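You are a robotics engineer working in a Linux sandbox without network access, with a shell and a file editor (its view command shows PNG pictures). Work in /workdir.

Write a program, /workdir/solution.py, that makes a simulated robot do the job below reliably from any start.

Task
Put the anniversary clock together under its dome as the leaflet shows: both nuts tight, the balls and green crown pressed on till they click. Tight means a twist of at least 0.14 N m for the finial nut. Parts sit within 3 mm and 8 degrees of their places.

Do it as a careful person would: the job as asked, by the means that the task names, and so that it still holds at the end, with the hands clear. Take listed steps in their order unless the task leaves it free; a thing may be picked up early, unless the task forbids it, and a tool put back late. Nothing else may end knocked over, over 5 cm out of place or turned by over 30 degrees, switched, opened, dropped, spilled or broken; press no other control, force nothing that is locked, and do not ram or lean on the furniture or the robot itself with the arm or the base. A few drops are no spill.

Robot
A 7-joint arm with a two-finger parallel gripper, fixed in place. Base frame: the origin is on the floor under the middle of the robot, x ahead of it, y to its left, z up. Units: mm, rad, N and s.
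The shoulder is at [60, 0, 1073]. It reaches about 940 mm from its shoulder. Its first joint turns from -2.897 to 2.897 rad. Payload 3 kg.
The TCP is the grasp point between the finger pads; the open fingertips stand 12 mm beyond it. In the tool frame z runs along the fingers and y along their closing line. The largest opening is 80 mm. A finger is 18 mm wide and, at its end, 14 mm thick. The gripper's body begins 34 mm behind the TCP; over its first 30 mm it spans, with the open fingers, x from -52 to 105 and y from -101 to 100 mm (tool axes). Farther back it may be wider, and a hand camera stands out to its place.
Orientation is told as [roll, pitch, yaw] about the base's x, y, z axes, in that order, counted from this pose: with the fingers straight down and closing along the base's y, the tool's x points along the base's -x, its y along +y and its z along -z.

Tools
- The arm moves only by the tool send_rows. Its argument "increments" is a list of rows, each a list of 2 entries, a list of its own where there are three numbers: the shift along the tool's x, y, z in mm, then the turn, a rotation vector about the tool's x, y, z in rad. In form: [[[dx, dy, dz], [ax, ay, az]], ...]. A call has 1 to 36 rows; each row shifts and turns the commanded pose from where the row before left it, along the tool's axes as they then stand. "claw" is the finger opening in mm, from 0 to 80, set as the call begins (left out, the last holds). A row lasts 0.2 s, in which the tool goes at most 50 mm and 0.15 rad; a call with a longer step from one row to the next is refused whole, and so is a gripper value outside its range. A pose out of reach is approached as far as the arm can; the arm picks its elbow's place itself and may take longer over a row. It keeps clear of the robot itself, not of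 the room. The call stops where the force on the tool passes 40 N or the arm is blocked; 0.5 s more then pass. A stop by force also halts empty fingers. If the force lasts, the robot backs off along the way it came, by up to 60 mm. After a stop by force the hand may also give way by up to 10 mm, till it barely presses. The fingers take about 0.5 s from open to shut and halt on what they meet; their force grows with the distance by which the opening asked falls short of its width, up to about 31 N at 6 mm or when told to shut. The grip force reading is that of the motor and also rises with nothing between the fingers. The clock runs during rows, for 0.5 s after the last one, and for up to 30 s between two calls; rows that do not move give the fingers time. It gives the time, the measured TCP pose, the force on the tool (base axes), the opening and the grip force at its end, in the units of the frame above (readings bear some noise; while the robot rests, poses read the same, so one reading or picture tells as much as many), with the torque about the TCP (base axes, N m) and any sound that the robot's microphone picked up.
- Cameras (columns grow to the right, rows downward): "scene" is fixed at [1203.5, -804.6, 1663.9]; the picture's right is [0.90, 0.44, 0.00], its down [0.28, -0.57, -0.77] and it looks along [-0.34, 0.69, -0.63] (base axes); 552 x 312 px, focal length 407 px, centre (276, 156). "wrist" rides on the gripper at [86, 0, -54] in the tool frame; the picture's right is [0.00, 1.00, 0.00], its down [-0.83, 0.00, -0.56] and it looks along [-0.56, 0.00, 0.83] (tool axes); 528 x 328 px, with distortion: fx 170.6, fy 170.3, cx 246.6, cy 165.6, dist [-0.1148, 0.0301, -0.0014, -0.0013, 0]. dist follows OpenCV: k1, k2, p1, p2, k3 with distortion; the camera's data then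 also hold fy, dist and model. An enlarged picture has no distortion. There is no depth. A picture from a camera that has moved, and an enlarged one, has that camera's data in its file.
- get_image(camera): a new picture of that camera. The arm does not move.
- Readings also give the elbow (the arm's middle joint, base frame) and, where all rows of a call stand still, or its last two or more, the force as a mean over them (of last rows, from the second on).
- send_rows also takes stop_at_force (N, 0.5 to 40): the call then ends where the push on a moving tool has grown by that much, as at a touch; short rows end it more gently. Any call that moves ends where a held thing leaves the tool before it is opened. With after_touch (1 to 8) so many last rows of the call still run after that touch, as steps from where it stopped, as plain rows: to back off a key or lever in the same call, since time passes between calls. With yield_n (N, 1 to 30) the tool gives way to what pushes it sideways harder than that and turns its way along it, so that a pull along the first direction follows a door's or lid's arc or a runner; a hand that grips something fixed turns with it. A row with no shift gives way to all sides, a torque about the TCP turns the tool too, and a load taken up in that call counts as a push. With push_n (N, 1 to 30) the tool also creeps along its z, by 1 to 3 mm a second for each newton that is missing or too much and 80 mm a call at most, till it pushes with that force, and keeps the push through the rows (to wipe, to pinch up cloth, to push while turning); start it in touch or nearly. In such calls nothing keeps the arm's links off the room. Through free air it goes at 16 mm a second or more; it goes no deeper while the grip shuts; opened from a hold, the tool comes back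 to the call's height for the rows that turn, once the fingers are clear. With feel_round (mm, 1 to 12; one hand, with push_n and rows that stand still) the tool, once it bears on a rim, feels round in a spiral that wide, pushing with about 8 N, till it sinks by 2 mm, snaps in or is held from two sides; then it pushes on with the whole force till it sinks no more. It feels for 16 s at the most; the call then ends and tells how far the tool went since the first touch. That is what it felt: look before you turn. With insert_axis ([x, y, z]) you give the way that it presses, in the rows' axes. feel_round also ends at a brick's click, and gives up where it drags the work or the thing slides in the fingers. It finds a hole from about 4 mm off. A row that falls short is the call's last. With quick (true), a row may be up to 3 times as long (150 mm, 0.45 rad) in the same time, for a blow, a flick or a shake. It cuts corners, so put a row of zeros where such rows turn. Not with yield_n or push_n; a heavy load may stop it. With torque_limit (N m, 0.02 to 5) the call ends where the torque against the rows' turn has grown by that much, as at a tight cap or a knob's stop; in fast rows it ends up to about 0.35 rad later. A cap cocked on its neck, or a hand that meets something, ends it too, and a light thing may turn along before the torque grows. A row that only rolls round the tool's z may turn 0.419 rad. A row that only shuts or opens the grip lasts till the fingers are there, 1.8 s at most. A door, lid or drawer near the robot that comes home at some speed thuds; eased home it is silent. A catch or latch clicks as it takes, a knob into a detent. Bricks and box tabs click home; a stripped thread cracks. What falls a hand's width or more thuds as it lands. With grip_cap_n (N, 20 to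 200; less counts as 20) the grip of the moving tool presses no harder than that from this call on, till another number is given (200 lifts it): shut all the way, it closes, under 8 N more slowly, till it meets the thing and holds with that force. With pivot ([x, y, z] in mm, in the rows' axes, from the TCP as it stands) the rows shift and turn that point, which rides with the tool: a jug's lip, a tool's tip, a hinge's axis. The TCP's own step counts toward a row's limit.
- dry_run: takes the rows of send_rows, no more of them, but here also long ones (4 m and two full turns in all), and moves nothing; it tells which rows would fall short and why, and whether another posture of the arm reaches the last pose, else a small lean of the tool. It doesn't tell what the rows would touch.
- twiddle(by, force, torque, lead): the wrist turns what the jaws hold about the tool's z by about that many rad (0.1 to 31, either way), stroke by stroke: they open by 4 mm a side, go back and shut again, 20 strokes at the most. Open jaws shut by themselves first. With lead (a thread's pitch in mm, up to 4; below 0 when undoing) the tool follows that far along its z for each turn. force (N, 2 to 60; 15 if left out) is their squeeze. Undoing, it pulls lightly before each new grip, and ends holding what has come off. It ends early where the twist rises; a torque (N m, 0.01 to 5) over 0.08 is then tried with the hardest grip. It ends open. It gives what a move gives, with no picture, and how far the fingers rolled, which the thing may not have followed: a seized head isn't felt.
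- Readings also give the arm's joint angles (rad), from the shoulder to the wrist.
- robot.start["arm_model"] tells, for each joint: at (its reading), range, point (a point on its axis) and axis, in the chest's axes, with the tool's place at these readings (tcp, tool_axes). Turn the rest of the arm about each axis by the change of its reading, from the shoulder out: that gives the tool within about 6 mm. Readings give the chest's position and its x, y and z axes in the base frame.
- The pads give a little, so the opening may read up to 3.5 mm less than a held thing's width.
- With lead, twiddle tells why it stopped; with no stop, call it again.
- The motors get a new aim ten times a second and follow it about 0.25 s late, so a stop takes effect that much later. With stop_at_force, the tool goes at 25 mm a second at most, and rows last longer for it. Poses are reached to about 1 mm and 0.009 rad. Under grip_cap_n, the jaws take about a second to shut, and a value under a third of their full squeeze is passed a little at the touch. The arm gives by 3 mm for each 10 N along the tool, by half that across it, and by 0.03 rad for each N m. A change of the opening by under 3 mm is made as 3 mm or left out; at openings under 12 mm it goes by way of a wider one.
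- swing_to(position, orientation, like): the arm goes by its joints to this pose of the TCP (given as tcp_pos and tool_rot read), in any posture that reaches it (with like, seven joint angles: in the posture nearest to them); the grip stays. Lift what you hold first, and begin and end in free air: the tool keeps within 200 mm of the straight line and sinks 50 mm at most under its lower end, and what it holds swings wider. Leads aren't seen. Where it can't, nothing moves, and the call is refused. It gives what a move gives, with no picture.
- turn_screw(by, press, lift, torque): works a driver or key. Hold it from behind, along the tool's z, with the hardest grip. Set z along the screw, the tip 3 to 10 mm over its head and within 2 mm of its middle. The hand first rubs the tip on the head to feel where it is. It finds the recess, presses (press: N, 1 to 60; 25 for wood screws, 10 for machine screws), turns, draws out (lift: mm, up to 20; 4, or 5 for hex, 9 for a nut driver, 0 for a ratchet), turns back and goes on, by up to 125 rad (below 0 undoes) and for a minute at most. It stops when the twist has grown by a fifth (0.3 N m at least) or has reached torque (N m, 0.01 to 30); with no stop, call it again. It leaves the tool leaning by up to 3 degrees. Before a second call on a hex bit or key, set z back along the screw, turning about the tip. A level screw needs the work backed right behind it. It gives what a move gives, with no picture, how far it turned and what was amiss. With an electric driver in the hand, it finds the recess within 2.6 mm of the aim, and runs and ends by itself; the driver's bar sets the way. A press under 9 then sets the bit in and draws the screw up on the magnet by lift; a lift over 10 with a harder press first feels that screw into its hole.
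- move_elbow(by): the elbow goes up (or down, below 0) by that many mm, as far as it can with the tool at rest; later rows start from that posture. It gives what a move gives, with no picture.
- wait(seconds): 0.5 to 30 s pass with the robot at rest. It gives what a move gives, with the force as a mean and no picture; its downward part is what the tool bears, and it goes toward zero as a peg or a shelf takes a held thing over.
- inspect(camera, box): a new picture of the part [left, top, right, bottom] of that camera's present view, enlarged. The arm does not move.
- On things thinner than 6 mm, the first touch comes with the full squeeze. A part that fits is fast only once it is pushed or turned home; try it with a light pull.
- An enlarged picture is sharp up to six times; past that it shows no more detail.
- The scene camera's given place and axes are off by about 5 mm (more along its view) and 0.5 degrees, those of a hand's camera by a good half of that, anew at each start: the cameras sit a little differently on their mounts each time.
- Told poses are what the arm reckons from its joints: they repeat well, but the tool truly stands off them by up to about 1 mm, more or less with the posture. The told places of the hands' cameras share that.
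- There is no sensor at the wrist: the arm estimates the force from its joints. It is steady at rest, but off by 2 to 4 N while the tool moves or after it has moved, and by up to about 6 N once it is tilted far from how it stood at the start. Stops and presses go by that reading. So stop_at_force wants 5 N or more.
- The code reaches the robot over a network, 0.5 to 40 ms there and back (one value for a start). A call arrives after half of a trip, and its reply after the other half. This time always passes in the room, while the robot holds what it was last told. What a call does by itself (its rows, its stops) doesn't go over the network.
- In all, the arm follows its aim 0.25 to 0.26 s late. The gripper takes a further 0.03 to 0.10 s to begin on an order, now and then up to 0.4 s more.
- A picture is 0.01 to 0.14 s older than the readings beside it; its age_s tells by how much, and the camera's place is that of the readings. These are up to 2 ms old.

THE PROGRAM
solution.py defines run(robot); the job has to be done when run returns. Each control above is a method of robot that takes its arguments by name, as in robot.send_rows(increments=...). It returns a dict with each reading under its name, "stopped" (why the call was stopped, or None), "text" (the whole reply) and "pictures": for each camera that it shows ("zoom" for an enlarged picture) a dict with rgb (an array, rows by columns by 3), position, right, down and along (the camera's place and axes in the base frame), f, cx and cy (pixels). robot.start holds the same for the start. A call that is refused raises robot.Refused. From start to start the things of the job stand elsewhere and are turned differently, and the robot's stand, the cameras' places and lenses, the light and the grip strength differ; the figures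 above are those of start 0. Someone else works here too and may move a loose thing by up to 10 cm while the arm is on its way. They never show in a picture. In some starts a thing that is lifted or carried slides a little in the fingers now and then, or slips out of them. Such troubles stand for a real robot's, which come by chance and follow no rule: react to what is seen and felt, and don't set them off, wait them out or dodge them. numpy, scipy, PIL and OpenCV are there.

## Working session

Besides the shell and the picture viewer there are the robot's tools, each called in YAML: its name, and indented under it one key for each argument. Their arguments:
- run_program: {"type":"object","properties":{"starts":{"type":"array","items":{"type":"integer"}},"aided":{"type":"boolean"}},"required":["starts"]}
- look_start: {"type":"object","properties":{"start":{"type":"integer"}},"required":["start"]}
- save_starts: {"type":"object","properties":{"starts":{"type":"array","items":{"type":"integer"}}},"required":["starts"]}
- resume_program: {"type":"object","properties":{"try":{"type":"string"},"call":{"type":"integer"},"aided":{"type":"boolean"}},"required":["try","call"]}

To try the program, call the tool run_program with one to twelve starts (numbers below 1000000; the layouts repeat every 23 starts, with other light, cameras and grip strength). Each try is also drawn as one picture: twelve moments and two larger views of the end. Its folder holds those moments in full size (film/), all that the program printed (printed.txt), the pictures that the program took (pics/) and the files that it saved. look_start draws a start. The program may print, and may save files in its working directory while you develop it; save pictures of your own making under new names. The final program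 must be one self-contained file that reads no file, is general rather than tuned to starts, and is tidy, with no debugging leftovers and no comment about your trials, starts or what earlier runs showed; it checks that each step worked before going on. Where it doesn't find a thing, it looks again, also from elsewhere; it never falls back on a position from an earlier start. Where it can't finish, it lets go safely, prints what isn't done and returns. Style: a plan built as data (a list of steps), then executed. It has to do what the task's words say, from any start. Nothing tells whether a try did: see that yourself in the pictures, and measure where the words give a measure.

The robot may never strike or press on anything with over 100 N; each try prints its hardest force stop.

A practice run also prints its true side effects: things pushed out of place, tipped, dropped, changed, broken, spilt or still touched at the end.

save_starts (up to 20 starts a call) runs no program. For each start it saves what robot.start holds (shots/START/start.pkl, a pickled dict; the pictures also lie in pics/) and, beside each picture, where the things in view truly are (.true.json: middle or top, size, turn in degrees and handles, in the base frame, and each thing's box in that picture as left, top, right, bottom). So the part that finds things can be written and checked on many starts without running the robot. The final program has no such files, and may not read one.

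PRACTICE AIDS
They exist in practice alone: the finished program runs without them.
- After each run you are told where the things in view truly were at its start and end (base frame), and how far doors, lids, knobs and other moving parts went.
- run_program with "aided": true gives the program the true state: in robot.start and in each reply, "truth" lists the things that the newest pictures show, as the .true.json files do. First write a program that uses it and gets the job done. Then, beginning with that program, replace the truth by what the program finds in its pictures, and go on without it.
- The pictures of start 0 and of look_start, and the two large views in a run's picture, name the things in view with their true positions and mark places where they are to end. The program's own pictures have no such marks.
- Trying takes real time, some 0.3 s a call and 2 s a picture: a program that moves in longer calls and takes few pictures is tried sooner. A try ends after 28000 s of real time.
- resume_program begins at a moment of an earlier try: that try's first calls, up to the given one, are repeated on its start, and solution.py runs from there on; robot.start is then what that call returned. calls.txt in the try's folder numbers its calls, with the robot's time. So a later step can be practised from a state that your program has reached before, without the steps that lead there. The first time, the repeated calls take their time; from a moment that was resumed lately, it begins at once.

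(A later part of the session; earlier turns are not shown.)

```bash
cd /workdir && wc -l src/* dev/*.py && cat dev/build.sh && ls runs
```

```text
   252 src/a_geometry.py
    86 src/b_parts.py
   177 src/c_vision.py
   153 src/d_arm.py
    91 src/e_camera.py
   123 src/f_room.py
   209 src/g_planner.py
    63 src/i_eyes.py
    27 dev/aid.py
    40 dev/c1.py
    25 dev/e1.py
    28 dev/e2.py
    32 dev/e3.py
    12 dev/e4.py
    12 dev/m1.py
    52 dev/m10.py
    16 dev/m11.py
    29 dev/m12.py
    30 dev/m13.py
    15 dev/m14.py
    18 dev/m15.py
    16 dev/m2.py
    17 dev/m3.py
    19 dev/m4.py
    20 dev/m5.py
    27 dev/m6.py
    34 dev/m7.py
    13 dev/m8.py
    12 dev/m9.py
    97 dev/off.py
    16 dev/t1.py
    27 dev/t2.py
    69 dev/x1.py
    20 dev/x2.py
    11 dev/x3.py
     3 dev/x4.py
    41 dev/xlib.py
  1932 total
#!/bin/bash
# build.sh [extra files]: concatenates src into solution.py
cd /workdir; cat src/[a-z]_*.py "$@" > solution.py; python3 -m py_compile solution.py
002_start1
003_start1
005_start1
006_start1
007_start1
008_start1
009_start1
010_start0
010_start7
011_start5
012_start5
013_start11
014_start5
015_start5
016_start5
017_start28
```

```bash
cd /workdir && cat src/a_geometry.py src/b_parts.py
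```

```text
import functools
import itertools
from dataclasses import dataclass, field

import cv2
import numpy as np
from scipy.spatial.distance import cdist
from scipy.spatial.transform import Rotation

# ---------------------------------------------------------------------------
# Poses (4 x 4 matrices; mm and rad)
# ---------------------------------------------------------------------------

X, Y, Z = np.eye(3)
HAND_DOWN = np.diag([-1.0, 1.0, -1.0])


def frame(position=(0, 0, 0), turn=(0, 0, 0)):
    """A pose from a position and a rotation vector or matrix."""
    turn = np.array(turn, float)
    pose = np.eye(4)
    pose[:3, :3] = turn if turn.ndim == 2 else cv2.Rodrigues(turn)[0]
    pose[:3, 3] = position
    return pose


def inverse(pose):
    return frame(-pose[:3, :3].T @ pose[:3, 3], pose[:3, :3].T)


def carry(pose, points):
    return np.asarray(points, float) @ pose[:3, :3].T + pose[:3, 3]


def shifted(pose, by):
    return frame(by) @ pose


def turned(pose, turn, about=None):
    """The pose turned about a point (its own origin unless told), in base axes."""
    about = pose[:3, 3] if about is None else np.asarray(about, float)
    return frame(about, turn) @ frame(-about) @ pose


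def turn_between(start, end):
    """The rotation vector, in base axes, from one pose to another."""
    return Rotation.from_matrix(end[:3, :3] @ start[:3, :3].T).as_rotvec()


def unit(vectors):
    vectors = np.asarray(vectors, float)
    return vectors / np.maximum(np.linalg.norm(vectors, axis=-1, keepdims=True), 1e-9)


def angle_between(a, b):
    return float(np.arccos(np.clip(unit(a) @ unit(b), -1, 1)))


def heading(vector):
    return float(np.arctan2(vector[1], vector[0]))


def level(angle):
    return np.array([np.cos(angle), np.sin(angle), 0.0])


def gap(a, b):
    """The distance between two points as seen from above."""
    return float(np.hypot(a[0] - b[0], a[1] - b[1]))


def circle(radius, count=24, centre=(0, 0), start=0.0, end=2 * np.pi):
    angles = np.linspace(start, end, count, endpoint=end - start < 6.28)
    return np.c_[np.cos(angles), np.sin(angles)] * radius + centre


def rectangle(half_x, half_y, centre=(0, 0)):
    return np.array([(1, -1), (1, 1), (-1, 1), (-1, -1)]) * (half_x, half_y) + centre


# ---------------------------------------------------------------------------
# Solids. Each tells how far a point is outside it, and which lines an eye sees.
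# ---------------------------------------------------------------------------

def dots_along(starts, ends, step):
    """Points spread along straight lines, with the lines' directions."""
    starts, ends = np.reshape(starts, (-1, 3)), np.reshape(ends, (-1, 3))
    counts = np.maximum(np.round(np.linalg.norm(ends - starts, axis=1) / step), 1).astype(int)
    line = np.repeat(np.arange(len(counts)), counts)
    share = (np.arange(len(line)) - (np.cumsum(counts) - counts)[line] + 0.5) / counts[line]
    return starts[line] + (ends - starts)[line] * share[:, None], unit(ends - starts)[line]


def dots_round(radius, height, step):
    ring = circle(1.0, max(12, int(2 * np.pi * radius / step)))
    return np.c_[ring * radius, np.full(len(ring), height)], np.c_[-ring[:, 1], ring[:, 0], np.zeros(len(ring))]


def joined(lines):
    lines = list(lines)
    return tuple(np.concatenate(column) for column in zip(*lines)) if lines else (np.zeros((0, 3)),) * 2


class Lathe:
    """A turned solid: (radius, height) corners from the bottom up, and further visible rings."""

    def __init__(self, profile, at=None, rings=(), smooth=()):
        self.profile = np.array(profile, float)
        self.at = np.eye(4) if at is None else at
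        self.rings = [corner for index, corner in enumerate(profile) if index not in smooth] + list(rings)

    def outside(self, points):
        radii, heights = self.profile.T
        across = np.hypot(points[..., 0], points[..., 1]) - np.interp(points[..., 2], heights, radii)
        return np.maximum(across, np.maximum(heights[0] - points[..., 2], points[..., 2] - heights[-1]))

    def lines(self, eye, step):
        found = [dots_round(radius, height, step) for radius, height in self.rings]
        for (r0, z0), (r1, z1) in zip(self.profile, self.profile[1:]):
            if z1 - z0 > 0.5:
                cosine = (r0 + (r1 - r0) * (eye[2] - z0) / (z1 - z0)) / max(np.hypot(eye[0], eye[1]), 1e-6)
                for side in (-1, 1) if abs(cosine) < 1 else ():
                    out = level(heading(eye) + side * np.arccos(cosine))
                    found.append(dots_along(out * r0 + Z * z0, out * r1 + Z * z1, step))
        return joined(found)

    def hull(self):
        return np.concatenate([np.c_[circle(radius), np.full(24, height)] for radius, height in self.profile])


class Sphere:
    def __init__(self, radius, at=None):
        self.radius = radius
        self.at = np.eye(4) if at is None else at

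    def outside(self, points):
        return np.linalg.norm(points, axis=-1) - self.radius

    def lines(self, eye, step):
        sine = self.radius / np.linalg.norm(eye)
        points, ways = dots_round(self.radius * np.sqrt(1 - sine ** 2), self.radius * sine, step)
        facing = frame(turn=unit(np.cross(Z, eye)) * angle_between(Z, eye))
        return carry(facing, points), carry(facing, ways)

    def hull(self):
        return np.concatenate([np.c_[circle(np.cos(up), 12), np.full(12, np.sin(up))]
                               for up in np.linspace(-1.5, 1.5, 7)]) * self.radius


class Prism:
    """A convex outline (counterclockwise) drawn out between two heights."""

    def __init__(self, outline, bottom, top, at=None):
        self.outline, self.bottom, self.top = np.array(outline, float), bottom, top
        self.at = np.eye(4) if at is None else at
        sides = np.roll(self.outline, -1, 0) - self.outline
        self.normals = unit(np.c_[sides[:, 1], -sides[:, 0]])
        self.offsets = (self.normals * self.outline).sum(1)

    def outside(self, points):
        across = (points[..., :2] @ self.normals.T - self.offsets).max(-1)
        return np.maximum(across, np.maximum(self.bottom - points[..., 2], points[..., 2] - self.top))

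    def lines(self, eye, step):
        low, high = np.split(self.hull(), 2)
        facing = self.normals @ eye[:2] > self.offsets
        upright = (facing != np.roll(facing, 1)) | ((self.normals * np.roll(self.normals, 1, 0)).sum(1) < 0.6)
        return dots_along(np.r_[low, high, low[upright]],
                          np.r_[np.roll(low, -1, 0), np.roll(high, -1, 0), high[upright]], step)

    def hull(self):
        return np.concatenate([np.c_[self.outline, np.full(len(self.outline), height)]
                               for height in (self.bottom, self.top)])


class Rings:
    """Visible circles that bound no solid of their own, such as the mouths of holes."""

    def __init__(self, rings, at=None):
        self.rings = rings
        self.at = np.eye(4) if at is None else at

    def lines(self, eye, step):
        return joined(dots_round(radius, height, step) for radius, height in self.rings)


class Strokes:
    """Visible straight lines, each given by its two ends."""

    def __init__(self, ends):
        self.ends, self.at = np.array(ends, float), np.eye(4)

    def lines(self, eye, step):
        return dots_along(self.ends[:, 0], self.ends[:, 1], step)


class Shape:
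    """A rigid set of solids; step is the spacing of the points on its lines."""

    def __init__(self, solids, marks=(), step=1.0, marks_only=False):
        self.solids, self.step = list(solids), step
        self.drawn = list(marks) if marks_only else self.solids + list(marks)
        self.inward = [inverse(solid.at) for solid in self.solids]
        self.hulls = [carry(solid.at, solid.hull()) for solid in self.solids]
        corners = np.concatenate(self.hulls)
        self.low, self.high = corners.min(0), corners.max(0)
        self.middle = (self.low + self.high) / 2
        self.radius = float(np.linalg.norm(corners - self.middle, axis=1).max())

    def outside(self, pose, points, within=30.0):
        """How far the points lie outside the shape at this pose; far ones only count as far."""
        local = carry(inverse(pose), points)
        result = np.maximum(self.low - local, local - self.high).max(-1)
        near = result < within
        if near.any():
            result[near] = np.min([solid.outside(carry(inward, local[near]))
                                   for solid, inward in zip(self.solids, self.inward)], axis=0)
        return result

    def skin(self):
        """Points spread over the surface."""
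        spacing, here = 2 * self.step, np.eye(4)
        axes = [np.arange(low - spacing / 3, high + spacing, spacing) for low, high in zip(self.low, self.high)]
        points = np.stack(np.meshgrid(*axes), -1).reshape(-1, 3)
        points = points[np.abs(self.outside(here, points)) < 0.55 * spacing]
        slopes = unit(np.stack([self.outside(here, points + 0.1 * axis) - self.outside(here, points - 0.1 * axis)
                                for axis in np.eye(3)], 1))
        points = points - slopes * self.outside(here, points)[:, None]
        return np.r_[points[np.abs(self.outside(here, points)) < 0.3], np.concatenate(self.hulls)]

    def lines(self, pose, eye):
        found = []
        for piece in self.drawn:
            placed = pose @ piece.at
            points, ways = piece.lines(carry(inverse(placed), eye), self.step)
            found.append((carry(placed, points), ways @ placed[:3, :3].T))
        return joined(found)

    def hides(self, pose, points, eye, margin=-0.15):
        """Which of the points the shape at this pose hides from the eye."""
        ways = unit(eye - points)
        along = ((carry(pose, self.middle) - points) * ways).sum(1)
        miss = np.linalg.norm(points + ways * along[:, None] - carry(pose, self.middle), axis=1)
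        near = (miss < self.radius + margin) & (along > -self.radius)
        hidden = np.zeros(len(points), bool)
        if near.any():
            spacing = max(1.0, self.radius / 40)
            depths = np.maximum(along[near] - self.radius, 0.5)[:, None] + np.arange(0, 2 * self.radius, spacing)
            rays = points[near, None] + ways[near, None] * depths[..., None]
            hidden[near] = (self.outside(pose, rays, max(margin, 0)) < margin).any(1)
        return hidden


# ---------------------------------------------------------------------------
# The kit and what else stands on the table. A part's z is its axis as built, from its underside.
# ---------------------------------------------------------------------------

ROD_X, ROD_TOP, PLINTH_TOP = 48.0, 121.0, 31.0
PIN_CIRCLE, BOARD_TOP = 26.0, 10.7


def pin(radius, bottom, top, x=0.0, y=0.0):
    return Lathe([(radius, bottom), (radius, top - 1.1), (radius - 1.1, top)], frame((x, y, 0)), smooth=(0, 1))


def stadium(half_length, radius):
    return np.r_[circle(radius, 11, (half_length - radius, 0), -np.pi / 2, np.pi / 2),
                 circle(radius, 11, (radius - half_length, 0), np.pi / 2, 1.5 * np.pi)]


def quarter(index):
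    return frame(turn=Z * index * np.pi / 2)


BASE_SHAPE = Shape(
    [Lathe([(81.6, 0), (81.6, 8.5), (75, 21.1), (64.75, 21.11), (64.75, 27.4), (61.8, PLINTH_TOP)], smooth=(0, 1, 3)),
     Lathe([(6.2, PLINTH_TOP), (6.2, 33.8)], smooth=(0,)), pin(2.2, 33.8, 60)]
    + [Lathe([(3, PLINTH_TOP), (3, 105), (3, ROD_TOP - 1.2), (1.8, ROD_TOP)], frame(X * side * ROD_X), smooth=(0, 2))
       for side in (-1, 1)], step=2.0)
PENDULUM_SHAPE = Shape(
    [Lathe([(10, 0), (10, 5.7), (5.2, 9.9), (5.2, 40), (7.35, 43.1), (7.35, 52.6), (3, 57.8)], smooth=(0, 3))]
    + [solid for k in range(4) for solid in (
        Lathe([(5.95, 0), (5.95, 4.9)], quarter(k) @ frame(X * PIN_CIRCLE)),
        pin(2.25, 4.9, 14.3, *level(k * np.pi / 2)[:2] * PIN_CIRCLE),
        Prism(rectangle(7, 3.05, (15, 0)), 0.5, 3.5, quarter(k)))], step=1.0)
BALL_SHAPE = Shape([Sphere(9.5, frame(Z * 8.5))], step=0.5)
FOOT_SHAPE = Shape([Lathe([(10.5, 0), (10.5, 12)])], [Rings([(5.35, 0), (5.35, 12)])], step=0.8)
PILLAR_SHAPE = Shape([Lathe([(7.9, 0), (7.9, 62)])], [Rings([(5.3, 0), (5.3, 62)])], step=1.0)
PLATFORM_SHAPE = Shape([Prism(stadium(60, 17), 0, 4.1), pin(2.45, 4.1, 14, -13), pin(2.45, 4.1, 14, 13)],
                       [Rings([(4.3, 0), (4.3, 4.1)], frame(X * side * ROD_X)) for side in (-1, 1)], step=1.5)
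NUT_SHAPE = Shape([Lathe([(9.55, 0), (9.55, 12.9), (5.4, 15.9), (6.9, 20.9), (1.3, 30)])], [Rings([(4.55, 0)])], step=0.7)
MOVEMENT_SHAPE = Shape(
    [Lathe([(29, -15.9), (30, -14.9), (30, 11.2), (31.8, 11.3), (31.8, 15.7), (29.1, 16.9)],
           frame(Z * 41, X * np.pi / 2), smooth=(2,)),
     Prism(rectangle(23.5, 14.4), 0, 12), Lathe([(7, 70), (7, 74)], smooth=(0,)), pin(2.4, 74, 82.2)], step=1.5)
CROWN_SHAPE = Shape([Lathe([(8.45, 0), (8.45, 11.1), (4.2, 13.2)], smooth=(2,)), Sphere(7.25, frame(Z * 19.3)),
                     Lathe([(3, 25.6), (0.4, 31.2)], smooth=(0, 1))], [Rings([(3.9, 0)])], step=0.7)
DOME_SHAPE = Shape(
    [Lathe([(69, 0), (69, 2.5)], smooth=(0,)), Lathe([(67.3, 2.5), (67.3, 145.3)], smooth=(0, 1)),
     Sphere(67.3, frame(Z * 145.3)),
     Lathe([(11.7, 209.5), (11.7, 212.7), (5.3, 216.2), (5.3, 221.3), (11.45, 225.6), (11.45, 235), (6, 240.3)],
           smooth=(0,))], step=2.0)
BOARD_SHAPE = Shape([Prism(rectangle(110, 55), 0, BOARD_TOP)]
                    + [pin(2.4, BOARD_TOP, 19, x, y) for x in (-75, -25, 25, 75) for y in (-26, 26)], step=3.0)
REST_SHAPE = Shape([Prism(rectangle(60, 30), 0, 5.2)] + [Prism(rectangle(4, 30, (x, 0)), 5.2, 17) for x in (-34, 34)],
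                   step=2.0)
LEAFLET_SHAPE = Shape([Prism(rectangle(211, 152, (0, 152)), -2, 0, frame(Z * 2, X * np.pi / 3))], step=6.0)


def across_hand(outline, low, high):
    """A solid with an (x, z) outline in the tool's frame, between two places on the closing line."""
    return Prism(outline, -max(low, high), -min(low, high), frame(turn=X * np.pi / 2))


def finger_solids(side, face):
    tip = [(-9, -6), (9, -6), (9, 10.5), (7.5, 12), (-7.5, 12), (-9, 10.5)]
    return [across_hand(outline, side * (face + inner), side * (face + outer)) for outline, inner, outer in (
        (tip, 0, 14.5), (rectangle(10, 4.5, (0, -10.5)), 9, 21), (rectangle(11, 9.5, (0, -24.5)), 11, 26))]


FINGERS = {side: Shape(finger_solids(side, 0)) for side in (-1, 1)}
FINGER_LINES = {side: Shape([Prism(rectangle(7, 4, (0, side * 5)), -4, 11)], [Strokes(np.array([
    [(8.87, 9.45, -4.87), (8.87, 9.45, 10)], [(9.17, 14.32, -4.87), (9.17, 14.32, 10)],
    [(7.37, 2, 12), (7.37, 12.8, 12)], [(-7.67, 2, -4.87), (-7.67, 7.45, -4.87)]]) * (1, side, 1))], 0.5, True)
    for side in (-1, 1)}
PALM = Shape([across_hand([(-29, -112), (29, -112), (24.5, -70), (20.5, -45), (15.5, -34), (-15.5, -34),
                           (-20.5, -45), (-24.5, -70)], -102, 102)])


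@functools.cache
def hand_shape(opening):
    """The gripper with its camera, in the tool's frame."""
    return Shape(PALM.solids + finger_solids(-1, opening / 2) + finger_solids(1, opening / 2) + [
        Prism(rectangle(11, 15, (-41, 0)), -84, -45),
        across_hand([(90, -83), (110, -68), (94, -47), (74, -61)], -15, 15),
        across_hand([(28, -99), (82, -76), (78, -65), (24, -88)], -6, 6),
        Lathe([(45, -200), (45, -108)]), Prism(rectangle(36, 30, (0, -62)), -152, -108)])
```

```bash
cd /workdir && cat src/c_vision.py src/d_arm.py src/e_camera.py
```

```text
# ---------------------------------------------------------------------------
# Pictures, and fitting a shape to the edges in them
# ---------------------------------------------------------------------------

EDGE_NOISE = 0.4


def sample(image, pixels):
    """The image read between its pixels at an array of (column, row) places."""
    flat = np.asarray(pixels, np.float32).reshape(-1, 2)
    width = 256
    padded = np.resize(flat, ((len(flat) // width + 1) * width, 2)).reshape(-1, width, 2)
    values = cv2.remap(image, padded, None, cv2.INTER_LINEAR, borderMode=cv2.BORDER_REPLICATE)
    return values.reshape(-1, *image.shape[2:])[:len(flat)].reshape(*np.shape(pixels)[:-1], *image.shape[2:])


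class View:
    """One picture with its camera, and the shapes (with their poses) that stand in its way."""

    def __init__(self, picture, mount_error=None, screens=()):
        self.rgb = np.asarray(picture["rgb"])
        self.size = np.array(self.rgb.shape[1::-1])
        axes = Rotation.from_matrix(np.array([picture[key] for key in ("right", "down", "along")]).T)
        self.told = frame(picture["position"], axes.as_matrix())
        self.pose = self.told if mount_error is None else self.told @ mount_error
        self.focal = np.array([picture["f"], picture.get("fy", picture["f"])], float)
        self.centre = np.array([picture["cx"], picture["cy"]], float) - 0.5
        self.bend = picture.get("dist")
        self.screens = list(screens)
        logs = np.log(self.rgb.astype(np.float32) + 12)
        red, green, blue = cv2.split(logs)
        self.tones = cv2.merge([(red + green + blue) / 3, red - blue, 1.5 * (green - (red + blue) / 2)])
        self.fields = {}

    @property
    def eye(self):
        return self.pose[:3, 3]

    def project(self, points):
        local = carry(inverse(self.pose), points)
        flat = local[..., :2] / np.maximum(local[..., 2:], 1.0)
        if self.bend is not None:
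            flat = distorted(flat, self.bend)
        return flat * self.focal + self.centre

    def rays(self, pixels):
        wanted = (np.asarray(pixels, float) - self.centre) / self.focal
        flat = wanted
        for _ in range(12 if self.bend is not None else 0):
            flat = flat + wanted - distorted(flat, self.bend)
        return np.concatenate([flat, np.ones_like(flat[..., :1])], -1) @ self.pose[:3, :3].T

    def on_plane(self, pixels, height):
        """Where the rays through these pixels meet a level plane."""
        ways = self.rays(pixels)
        return self.eye + ways * (height - self.eye[2]) / np.minimum(ways[..., 2:], -1e-3)

    def shows(self, pixels, border=3):
        return ((pixels >= border) & (pixels < self.size - 1 - border)).all(-1)

    def scale(self, point):
        """Pixels per mm at a point."""
        return float(self.focal[0] / max((point - self.eye) @ self.pose[:3, 2], 1.0))

    def edge_field(self, spread):
        """Each pixel's edge direction as a doubled angle, of length 1 on clear edges, spread out by some pixels."""
        spread = round(max(spread, 0.5) * 2) / 2
        if spread not in self.fields:
            soft = cv2.GaussianBlur(self.tones, (0, 0), 1.0)
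            gx, gy = (cv2.Sobel(soft, cv2.CV_32F, *order, scale=0.125) for order in ((1, 0), (0, 1)))
            power = (gx * gx + gy * gy).sum(2)
            floor = 6 * float(np.median(power)) + 1e-5
            doubled = cv2.merge([(gx * gx - gy * gy).sum(2), 2 * (gx * gy).sum(2)]) / (power + floor)[..., None]
            self.fields[spread] = cv2.GaussianBlur(doubled, (0, 0), spread)
        return self.fields[spread]

    def outline(self, shape, pose):
        """The points and directions of the shape's lines that this picture should show."""
        points, ways = shape.lines(pose, self.eye)
        keep = self.shows(self.project(points))
        points, ways = points[keep], ways[keep]
        hidden = shape.hides(pose, points, self.eye)
        for screen, place in self.screens:
            hidden |= screen.hides(place, points, self.eye, 0.5)
        return points[~hidden], ways[~hidden]

    def across(self, points, ways):
        """The points' pixels, and the directions across their lines in the picture."""
        pixels = self.project(points)
        along = unit(self.project(points + 0.1 * ways) - pixels)
        return pixels, np.stack([-along[..., 1], along[..., 0]], -1)

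    def edge_offsets(self, pixels, normals, reach):
        """How far along each normal the likeliest edge lies, and how much it is to be trusted."""
        stride = max(0.5, reach / 5)
        offsets = np.arange(-int(2.5 * reach / stride) - 3, int(2.5 * reach / stride) + 4) * stride
        soft = cv2.GaussianBlur(self.tones, (0, 0), max(0.7, 0.8 * stride))
        lines = pixels[:, None] + normals[:, None] * offsets[None, :, None]
        beside = normals[:, None, ::-1] * (1, -1) * max(1.5, stride)
        profile = sum(sample(soft, lines + side * beside) for side in (-1, 0, 1)) / 3
        slope = np.linalg.norm(profile[:, 2:] - profile[:, :-2], axis=2)
        offsets = offsets[1:-1]
        inner = slope[:, 1:-1]
        peaks = (inner >= slope[:, :-2]) & (inner > slope[:, 2:])
        best = np.argmax(peaks * np.sqrt(inner) * np.exp(-0.5 * (offsets[1:-1] / reach) ** 2), axis=1) + 1
        before, peak, after = (slope[np.arange(len(best)), best + k] for k in (-1, 0, 1))
        fine = np.clip(0.5 * (before - after) / np.minimum(before - 2 * peak + after, -1e-6), -1, 1)
        return offsets[best] + fine * stride, peak ** 2 / (peak ** 2 + (0.03 * stride) ** 2 + 0.01 ** 2)


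def distorted(flat, bend):
    k1, k2, p1, p2 = bend[:4]
    x, y = flat[..., 0], flat[..., 1]
    square = np.minimum(x * x + y * y, 6.0)
    radial = 1 + k1 * square + k2 * square ** 2
    return np.stack([x * radial + 2 * p1 * x * y + p2 * (square + 2 * x * x),
                     y * radial + p1 * (square + 2 * y * y) + 2 * p2 * x * y], -1)


def edge_support(shape, pose, views, shifts=np.zeros((1, 3)), spread=0.0):
    """For each shift of the pose, how well the shape's lines lie on edges in the pictures (0 to 1)."""
    total, count = np.zeros(len(shifts)), 0
    for view in views:
        points, ways = view.outline(shape, pose)
        if len(points):
            pixels, normals = view.across(points, ways)
            middle = carry(pose, shape.middle)
            moved = pixels + (view.project(middle + shifts) - view.project(middle))[:, None]
            doubled = np.c_[normals[:, 0] ** 2 - normals[:, 1] ** 2, 2 * normals[:, 0] * normals[:, 1]]
            total += (sample(view.edge_field(spread * view.scale(middle)), moved) * doubled).sum((1, 2))
            count += len(points)
    return total / max(count, 1)


def edge_equations(view, shape, pose, outline, reach, about):
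    """Linear equations (rows, misses in mm, weights) for the small shift and turn that put lines on edges."""
    points, ways = carry(pose, outline[0]), outline[1] @ pose[:3, :3].T
    pixels, normals = view.across(points, ways)
    scale = view.scale(carry(pose, shape.middle))
    offsets, trust = view.edge_offsets(pixels, normals, max(reach * scale, 1.0))
    slopes = np.stack([((view.project(points + 0.1 * axis) - pixels) * normals).sum(1) for axis in np.eye(3)], 1)
    slopes /= 0.1 * scale
    misses = offsets / scale
    weights = trust / (1 + (misses / max(0.6 * reach, 0.6 / scale)) ** 2) ** 2 * view.shows(pixels)
    return np.c_[slopes, np.cross(points - about, slopes)], misses, weights


def damped_step(rows, misses, weights, gone):
    """Solve edge equations for unknowns that are expected to stay within 1 of where they began."""
    weighted = rows.T * weights / EDGE_NOISE ** 2
    return np.linalg.solve(weighted @ rows + np.eye(len(gone)), weighted @ misses - gone)


def own_outline(view, shape, pose):
    points, ways = view.outline(shape, pose)
    return carry(inverse(pose), points), ways @ pose[:3, :3]


def refine(shape, pose, views, freedom, axes=np.eye(3), about=None, reaches=(1.2, 0.6, 0.3)):
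    """Fit the pose to the edges. freedom: how far it may go along and about the given axes."""
    basis = np.kron(np.eye(2), axes) * freedom
    pivot = shape.middle if about is None else carry(inverse(pose), about)
    gone = np.zeros(6)
    for reach in reaches:
        outlines = [(view, own_outline(view, shape, pose)) for view in views]
        outlines = [(view, outline) for view, outline in outlines if len(outline[0]) > 5]
        for _ in range(3 if outlines else 0):
            about = carry(pose, pivot)
            rows, misses, weights = joined(edge_equations(view, shape, pose, outline, reach, about)
                                           for view, outline in outlines)
            step = damped_step(rows @ basis, misses, weights, gone)
            gone += step
            twist = basis @ step
            pose = shifted(turned(pose, twist[3:], about), twist[:3])
    return pose


# ---------------------------------------------------------------------------
# The arm: its joints, and moving it along paths of tool poses
# ---------------------------------------------------------------------------

STILL = [[0, 0, 0], [0, 0, 0]]


class Trouble(Exception):
    """A step did not go as it should."""


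class Joints:
    """The arm's model: where the tool is for some joint angles, and the other way round."""

    MARGIN = 0.07
    STRETCHED = 0.6

    def __init__(self, start):
        model = start["arm_model"]
        chest = frame(start["chest position"], np.array(start["chest axes"]).T)
        self.zero = np.array(model["at"])
        self.points = carry(chest, model["point"])
        self.axes = unit(np.array(model["axis"]) @ chest[:3, :3].T)
        self.tool = chest @ frame(model["tcp"], Rotation.from_matrix(np.array(model["tool_axes"]).T).as_matrix())
        self.low, self.high = (np.array(model["range"]) + (self.MARGIN, -self.MARGIN)).T
        self.low[3] = self.STRETCHED
        self.shoulder = self.points[1]

    def forward(self, angles):
        """Tool poses, and each joint's point and axis, for rows of joint angles."""
        angles = np.atleast_2d(angles)
        pose = np.tile(np.eye(4), (len(angles), 1, 1))
        points, axes = [], []
        for point, axis, angle in zip(self.points, self.axes, (angles - self.zero).T):
            points.append(pose[:, :3, :3] @ point + pose[:, :3, 3])
            axes.append(pose[:, :3, :3] @ axis)
            cross = np.cross(np.eye(3), axis)
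            link = np.tile(np.eye(4), (len(angles), 1, 1))
            link[:, :3, :3] += np.sin(angle)[:, None, None] * cross + (1 - np.cos(angle))[:, None, None] * (cross @ cross)
            link[:, :3, 3] = point - link[:, :3, :3] @ point
            pose = pose @ link
        return pose @ self.tool, np.stack(points, 1), np.stack(axes, 1)

    def first_guess(self, poses):
        """Elbow-up angles that point the arm at each pose and turn the hand its way."""
        wrist = poses[:, :3, 3] - 200 * poses[:, :3, 2] - self.shoulder
        angles = np.tile([0.0, 0.3, 0.0, 1.9, 0.0, 0.94, 0.0], (len(poses), 1))
        angles[:, 0] = np.arctan2(wrist[:, 1], wrist[:, 0])
        left = Rotation.from_matrix(self.forward(angles)[0][:, :3, :3].transpose(0, 2, 1) @ poses[:, :3, :3]).as_quat()
        middle = (self.low[6] + self.high[6]) / 2
        angles[:, 6] = (2 * np.arctan2(left[:, 2], left[:, 3]) - middle + np.pi) % (2 * np.pi) - np.pi + middle
        return angles

    def solve(self, poses, near=None):
        """Joint angles for each pose, and whether they reach it. Without near, the elbow is kept up."""
        poses = np.reshape(poses, (-1, 4, 4))
        angles = self.first_guess(poses) if near is None else np.array(np.broadcast_to(near, (len(poses), 7)), float)
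        ease = np.array([1, 1, 0.1 if near is None else 0.5, 1, 1, 1, 1])
        for _ in range(40):
            angles = np.clip(angles, self.low, self.high)
            reached, points, axes = self.forward(angles)
            miss = np.c_[(poses[:, :3, 3] - reached[:, :3, 3]) / 300,
                         Rotation.from_matrix(poses[:, :3, :3] @ reached[:, :3, :3].transpose(0, 2, 1)).as_rotvec()]
            if np.abs(miss).max() < 2e-4:
                break
            slopes = np.concatenate([np.cross(axes, reached[:, None, :3, 3] - points) / 300, axes], 2) * ease[:, None]
            step = (slopes @ np.linalg.solve(slopes.transpose(0, 2, 1) @ slopes + 4e-4 * np.eye(6), miss[..., None]))
            step = step[..., 0] * ease
            angles = angles + step / np.maximum(np.abs(step).max(1, keepdims=True) / 0.35, 1)
        return np.clip(angles, self.low, self.high), (np.abs(miss).max(1) < 2e-3) & (np.abs(angles[:, 2]) < 0.9)

    def links(self, angles):
        """Points along the forearm and wrist, each standing for a ball of LINK_RADIUS."""
        points = self.forward(angles)[1]
        elbow, wrist, flange = points[:, 3], points[:, 5], points[:, 6]
        back = flange + unit(flange - self.forward(angles)[0][:, :3, 3]) * 107
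        return np.stack([elbow + (wrist - elbow) * share for share in np.linspace(0, 1, 8)] + [back], 1)


LINK_RADIUS = 70.0
LEVERS = np.array([800, 800, 600, 550, 250, 250, 120])


def joint_line(start, end, stride=12.0):
    """Postures from one to another, without the first, between which the hand goes about a stride."""
    return np.linspace(start, end, int(np.linalg.norm((end - start) * LEVERS) / stride) + 2)[1:]


def between(start, end, stride=20.0):
    """Poses along the straight way from one pose to another, without the first."""
    shift, turn = end[:3, 3] - start[:3, 3], turn_between(start, end)
    count = max(1, int(np.ceil(max(np.linalg.norm(shift) / stride, np.linalg.norm(turn) / (0.003 * stride)))))
    return [shifted(turned(start, turn * k / count), shift * k / count) for k in range(1, count + 1)]


class Arm:
    """Sends the robot's calls and keeps its newest readings."""

    def __init__(self, robot):
        self.robot = robot
        self.joints = Joints(robot.start)
        self.take(robot.start)
        self.aim = self.pose

    def take(self, reply):
        self.reply = reply
        self.pose = frame(reply["tcp_pos"], Rotation.from_euler("xyz", reply["tool_rot"]).as_matrix() @ HAND_DOWN)
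        self.angles = np.array(reply["joint angles"])
        self.opening = reply["grip_width"]
        self.force = np.array(reply.get("mean force", reply["force"]), float)
        return reply

    def call(self, tool, **arguments):
        """Use a control that leaves the arm's aim wherever the tool ends."""
        reply = self.take(getattr(self.robot, tool)(**arguments))
        self.aim = self.pose
        return reply

    def follow(self, poses, stride=45.0, rest=0, **options):
        """Move through the poses. Tells whether it came to the last one without a stop."""
        steps = []
        for pose in poses:
            steps += between(steps[-1] if steps else self.aim, pose, stride)
        steps += [steps[-1] if steps else self.aim] * rest
        while steps:
            batch, steps = steps[:36], steps[36:]
            moves = [inverse(before) @ after for before, after in zip([self.aim] + batch, batch)]
            rows = [[move[:3, 3].tolist(), Rotation.from_matrix(move[:3, :3]).as_rotvec().tolist()] for move in moves]
            self.take(self.robot.send_rows(increments=rows, **options))
            self.aim = batch[-1]
            short = (np.linalg.norm(self.pose[:3, 3] - self.aim[:3, 3]) > 6
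                     or np.linalg.norm(turn_between(self.pose, self.aim)) > 0.06)
            if self.reply["stopped"] or short:
                self.aim = self.pose
                return False
        return True

    def swing(self, pose, angles):
        """Go to the pose by the joints, ending in the given posture. Tells whether it came there."""
        orientation = Rotation.from_matrix(pose[:3, :3] @ HAND_DOWN).as_euler("xyz")
        try:
            self.call("swing_to", position=pose[:3, 3].tolist(), orientation=orientation.tolist(), like=angles.tolist())
        except self.robot.Refused:
            return self.follow([*self.joints.forward(joint_line(self.angles, angles, 25))[0][:-1], pose])
        if self.reply["stopped"]:
            return False
        self.aim = pose
        return True

    def grip(self, opening, **options):
        self.follow([], rest=2, claw=float(np.clip(opening, 0, 80)), **options)


# ---------------------------------------------------------------------------
# The hand's camera
# ---------------------------------------------------------------------------

def grid(*axes):
    return np.stack(np.meshgrid(*axes, indexing="ij"), -1).reshape(-1, len(axes))


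class Camera:
    """Takes pictures from the hand, and learns how the camera truly sits on its mount."""

    SMALLEST_BOX = 88

    def __init__(self, robot, arm):
        self.robot, self.arm = robot, arm
        self.lens = View(robot.start["pictures"]["wrist"])
        self.mounts = [inverse(arm.pose) @ self.lens.told]
        self.error = np.eye(4)
        self.finger_sightings = []

    @property
    def mount(self):
        """The camera's told pose in the tool's frame, as a mean over all readings."""
        mounts = np.array(self.mounts)
        return frame(mounts[:, :3, 3].mean(0), Rotation.from_matrix(mounts[:, :3, :3]).mean().as_matrix())

    def tool_in(self, view):
        return view.told @ inverse(self.mount)

    def take(self, box=None):
        """The whole picture, or a box of it enlarged."""
        if box is None:
            picture = self.robot.get_image(camera="wrist")["pictures"]["wrist"]
        else:
            picture = self.robot.inspect(camera="wrist", box=[int(edge) for edge in box])["pictures"]["zoom"]
        view = View(picture, self.error)
        if box is None:
            self.mounts.append(inverse(self.arm.pose) @ view.told)
        tool = self.tool_in(view)
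        view.screens = [(PALM, tool)] + [(finger, tool @ frame(Y * side * self.arm.opening / 2))
                                         for side, finger in FINGERS.items()]
        return view

    def pixels_from(self, tool, points):
        self.lens.pose = tool @ self.mount @ self.error
        return self.lens.project(points)

    def aimed_at(self, points, border=8):
        """An enlarged picture of the part of the view that holds these points."""
        pixels = np.clip(self.pixels_from(self.arm.pose, points), 0, self.lens.size)
        low, high = pixels.min(0) - border, pixels.max(0) + border
        form = self.lens.size / self.lens.size[0]
        size = np.minimum(form * max(((high - low) / form).max(), self.SMALLEST_BOX), self.lens.size)
        corner = np.clip((low + high - size) / 2, 0, self.lens.size - size)
        return self.take([*corner, *(corner + size)])

    def sight_fingers(self):
        """Picture the empty fingers as they now stand."""
        for side, finger in FINGER_LINES.items():
            place = frame(Y * side * self.arm.opening / 2)
            view = self.aimed_at(carry(self.arm.pose @ place, finger.hulls[0]), 20)
            view.screens = []
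            self.finger_sightings.append((view, finger, self.tool_in(view) @ place))

    def find_fingers(self):
        """A first value for the mount's error: the shift that lays the fingers' lines on their edges."""
        shifts = grid(*[np.arange(-7, 7.1, 0.5)] * 2, np.arange(-9, 9.1, 0.75))
        support = sum(edge_support(finger, pose, [view], -shifts @ view.pose[:3, :3].T, 0.3)
                      for view, finger, pose in self.finger_sightings)
        self.error = self.error @ frame(shifts[np.argmax(support)])

    def calibrate(self, base_pose=np.eye(4), base_views=()):
        """Fit the mount's error, and with it the base's pose, to the edges of the fingers and the base."""
        freedom = np.array([2, 2, 2, 0.004, 0.004, 0.004, 5, 5, 5, 0.05])
        gone = np.r_[np.zeros(3), turn_between(np.eye(4), self.error), np.zeros(4)] / freedom
        for reach in np.repeat((1.0, 0.5, 0.25), 3):
            equations = []
            for view, shape, pose in self.finger_sightings + [(view, BASE_SHAPE, base_pose) for view in base_views]:
                view.pose, loose = view.told @ self.error, shape is BASE_SHAPE
                rows, misses, weights = edge_equations(view, shape, pose, own_outline(view, shape, pose),
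                                                       reach * (2 if loose else 1), view.eye)
                spin = rows[:, 5] + np.cross(view.eye - pose[:3, 3], rows[:, :3])[:, 2]
                rows = np.c_[-rows @ np.kron(np.eye(2), view.pose[:3, :3]), loose * np.c_[rows[:, :3], spin]]
                equations.append((rows * freedom, misses, weights * (0.1 if loose else 1)))
            step = damped_step(*joined(equations), gone)
            gone, step = gone + step, step * freedom
            self.error = self.error @ frame(step[:3], step[3:6])
            base_pose = shifted(turned(base_pose, Z * step[9]), step[6:9])
        return base_pose
```

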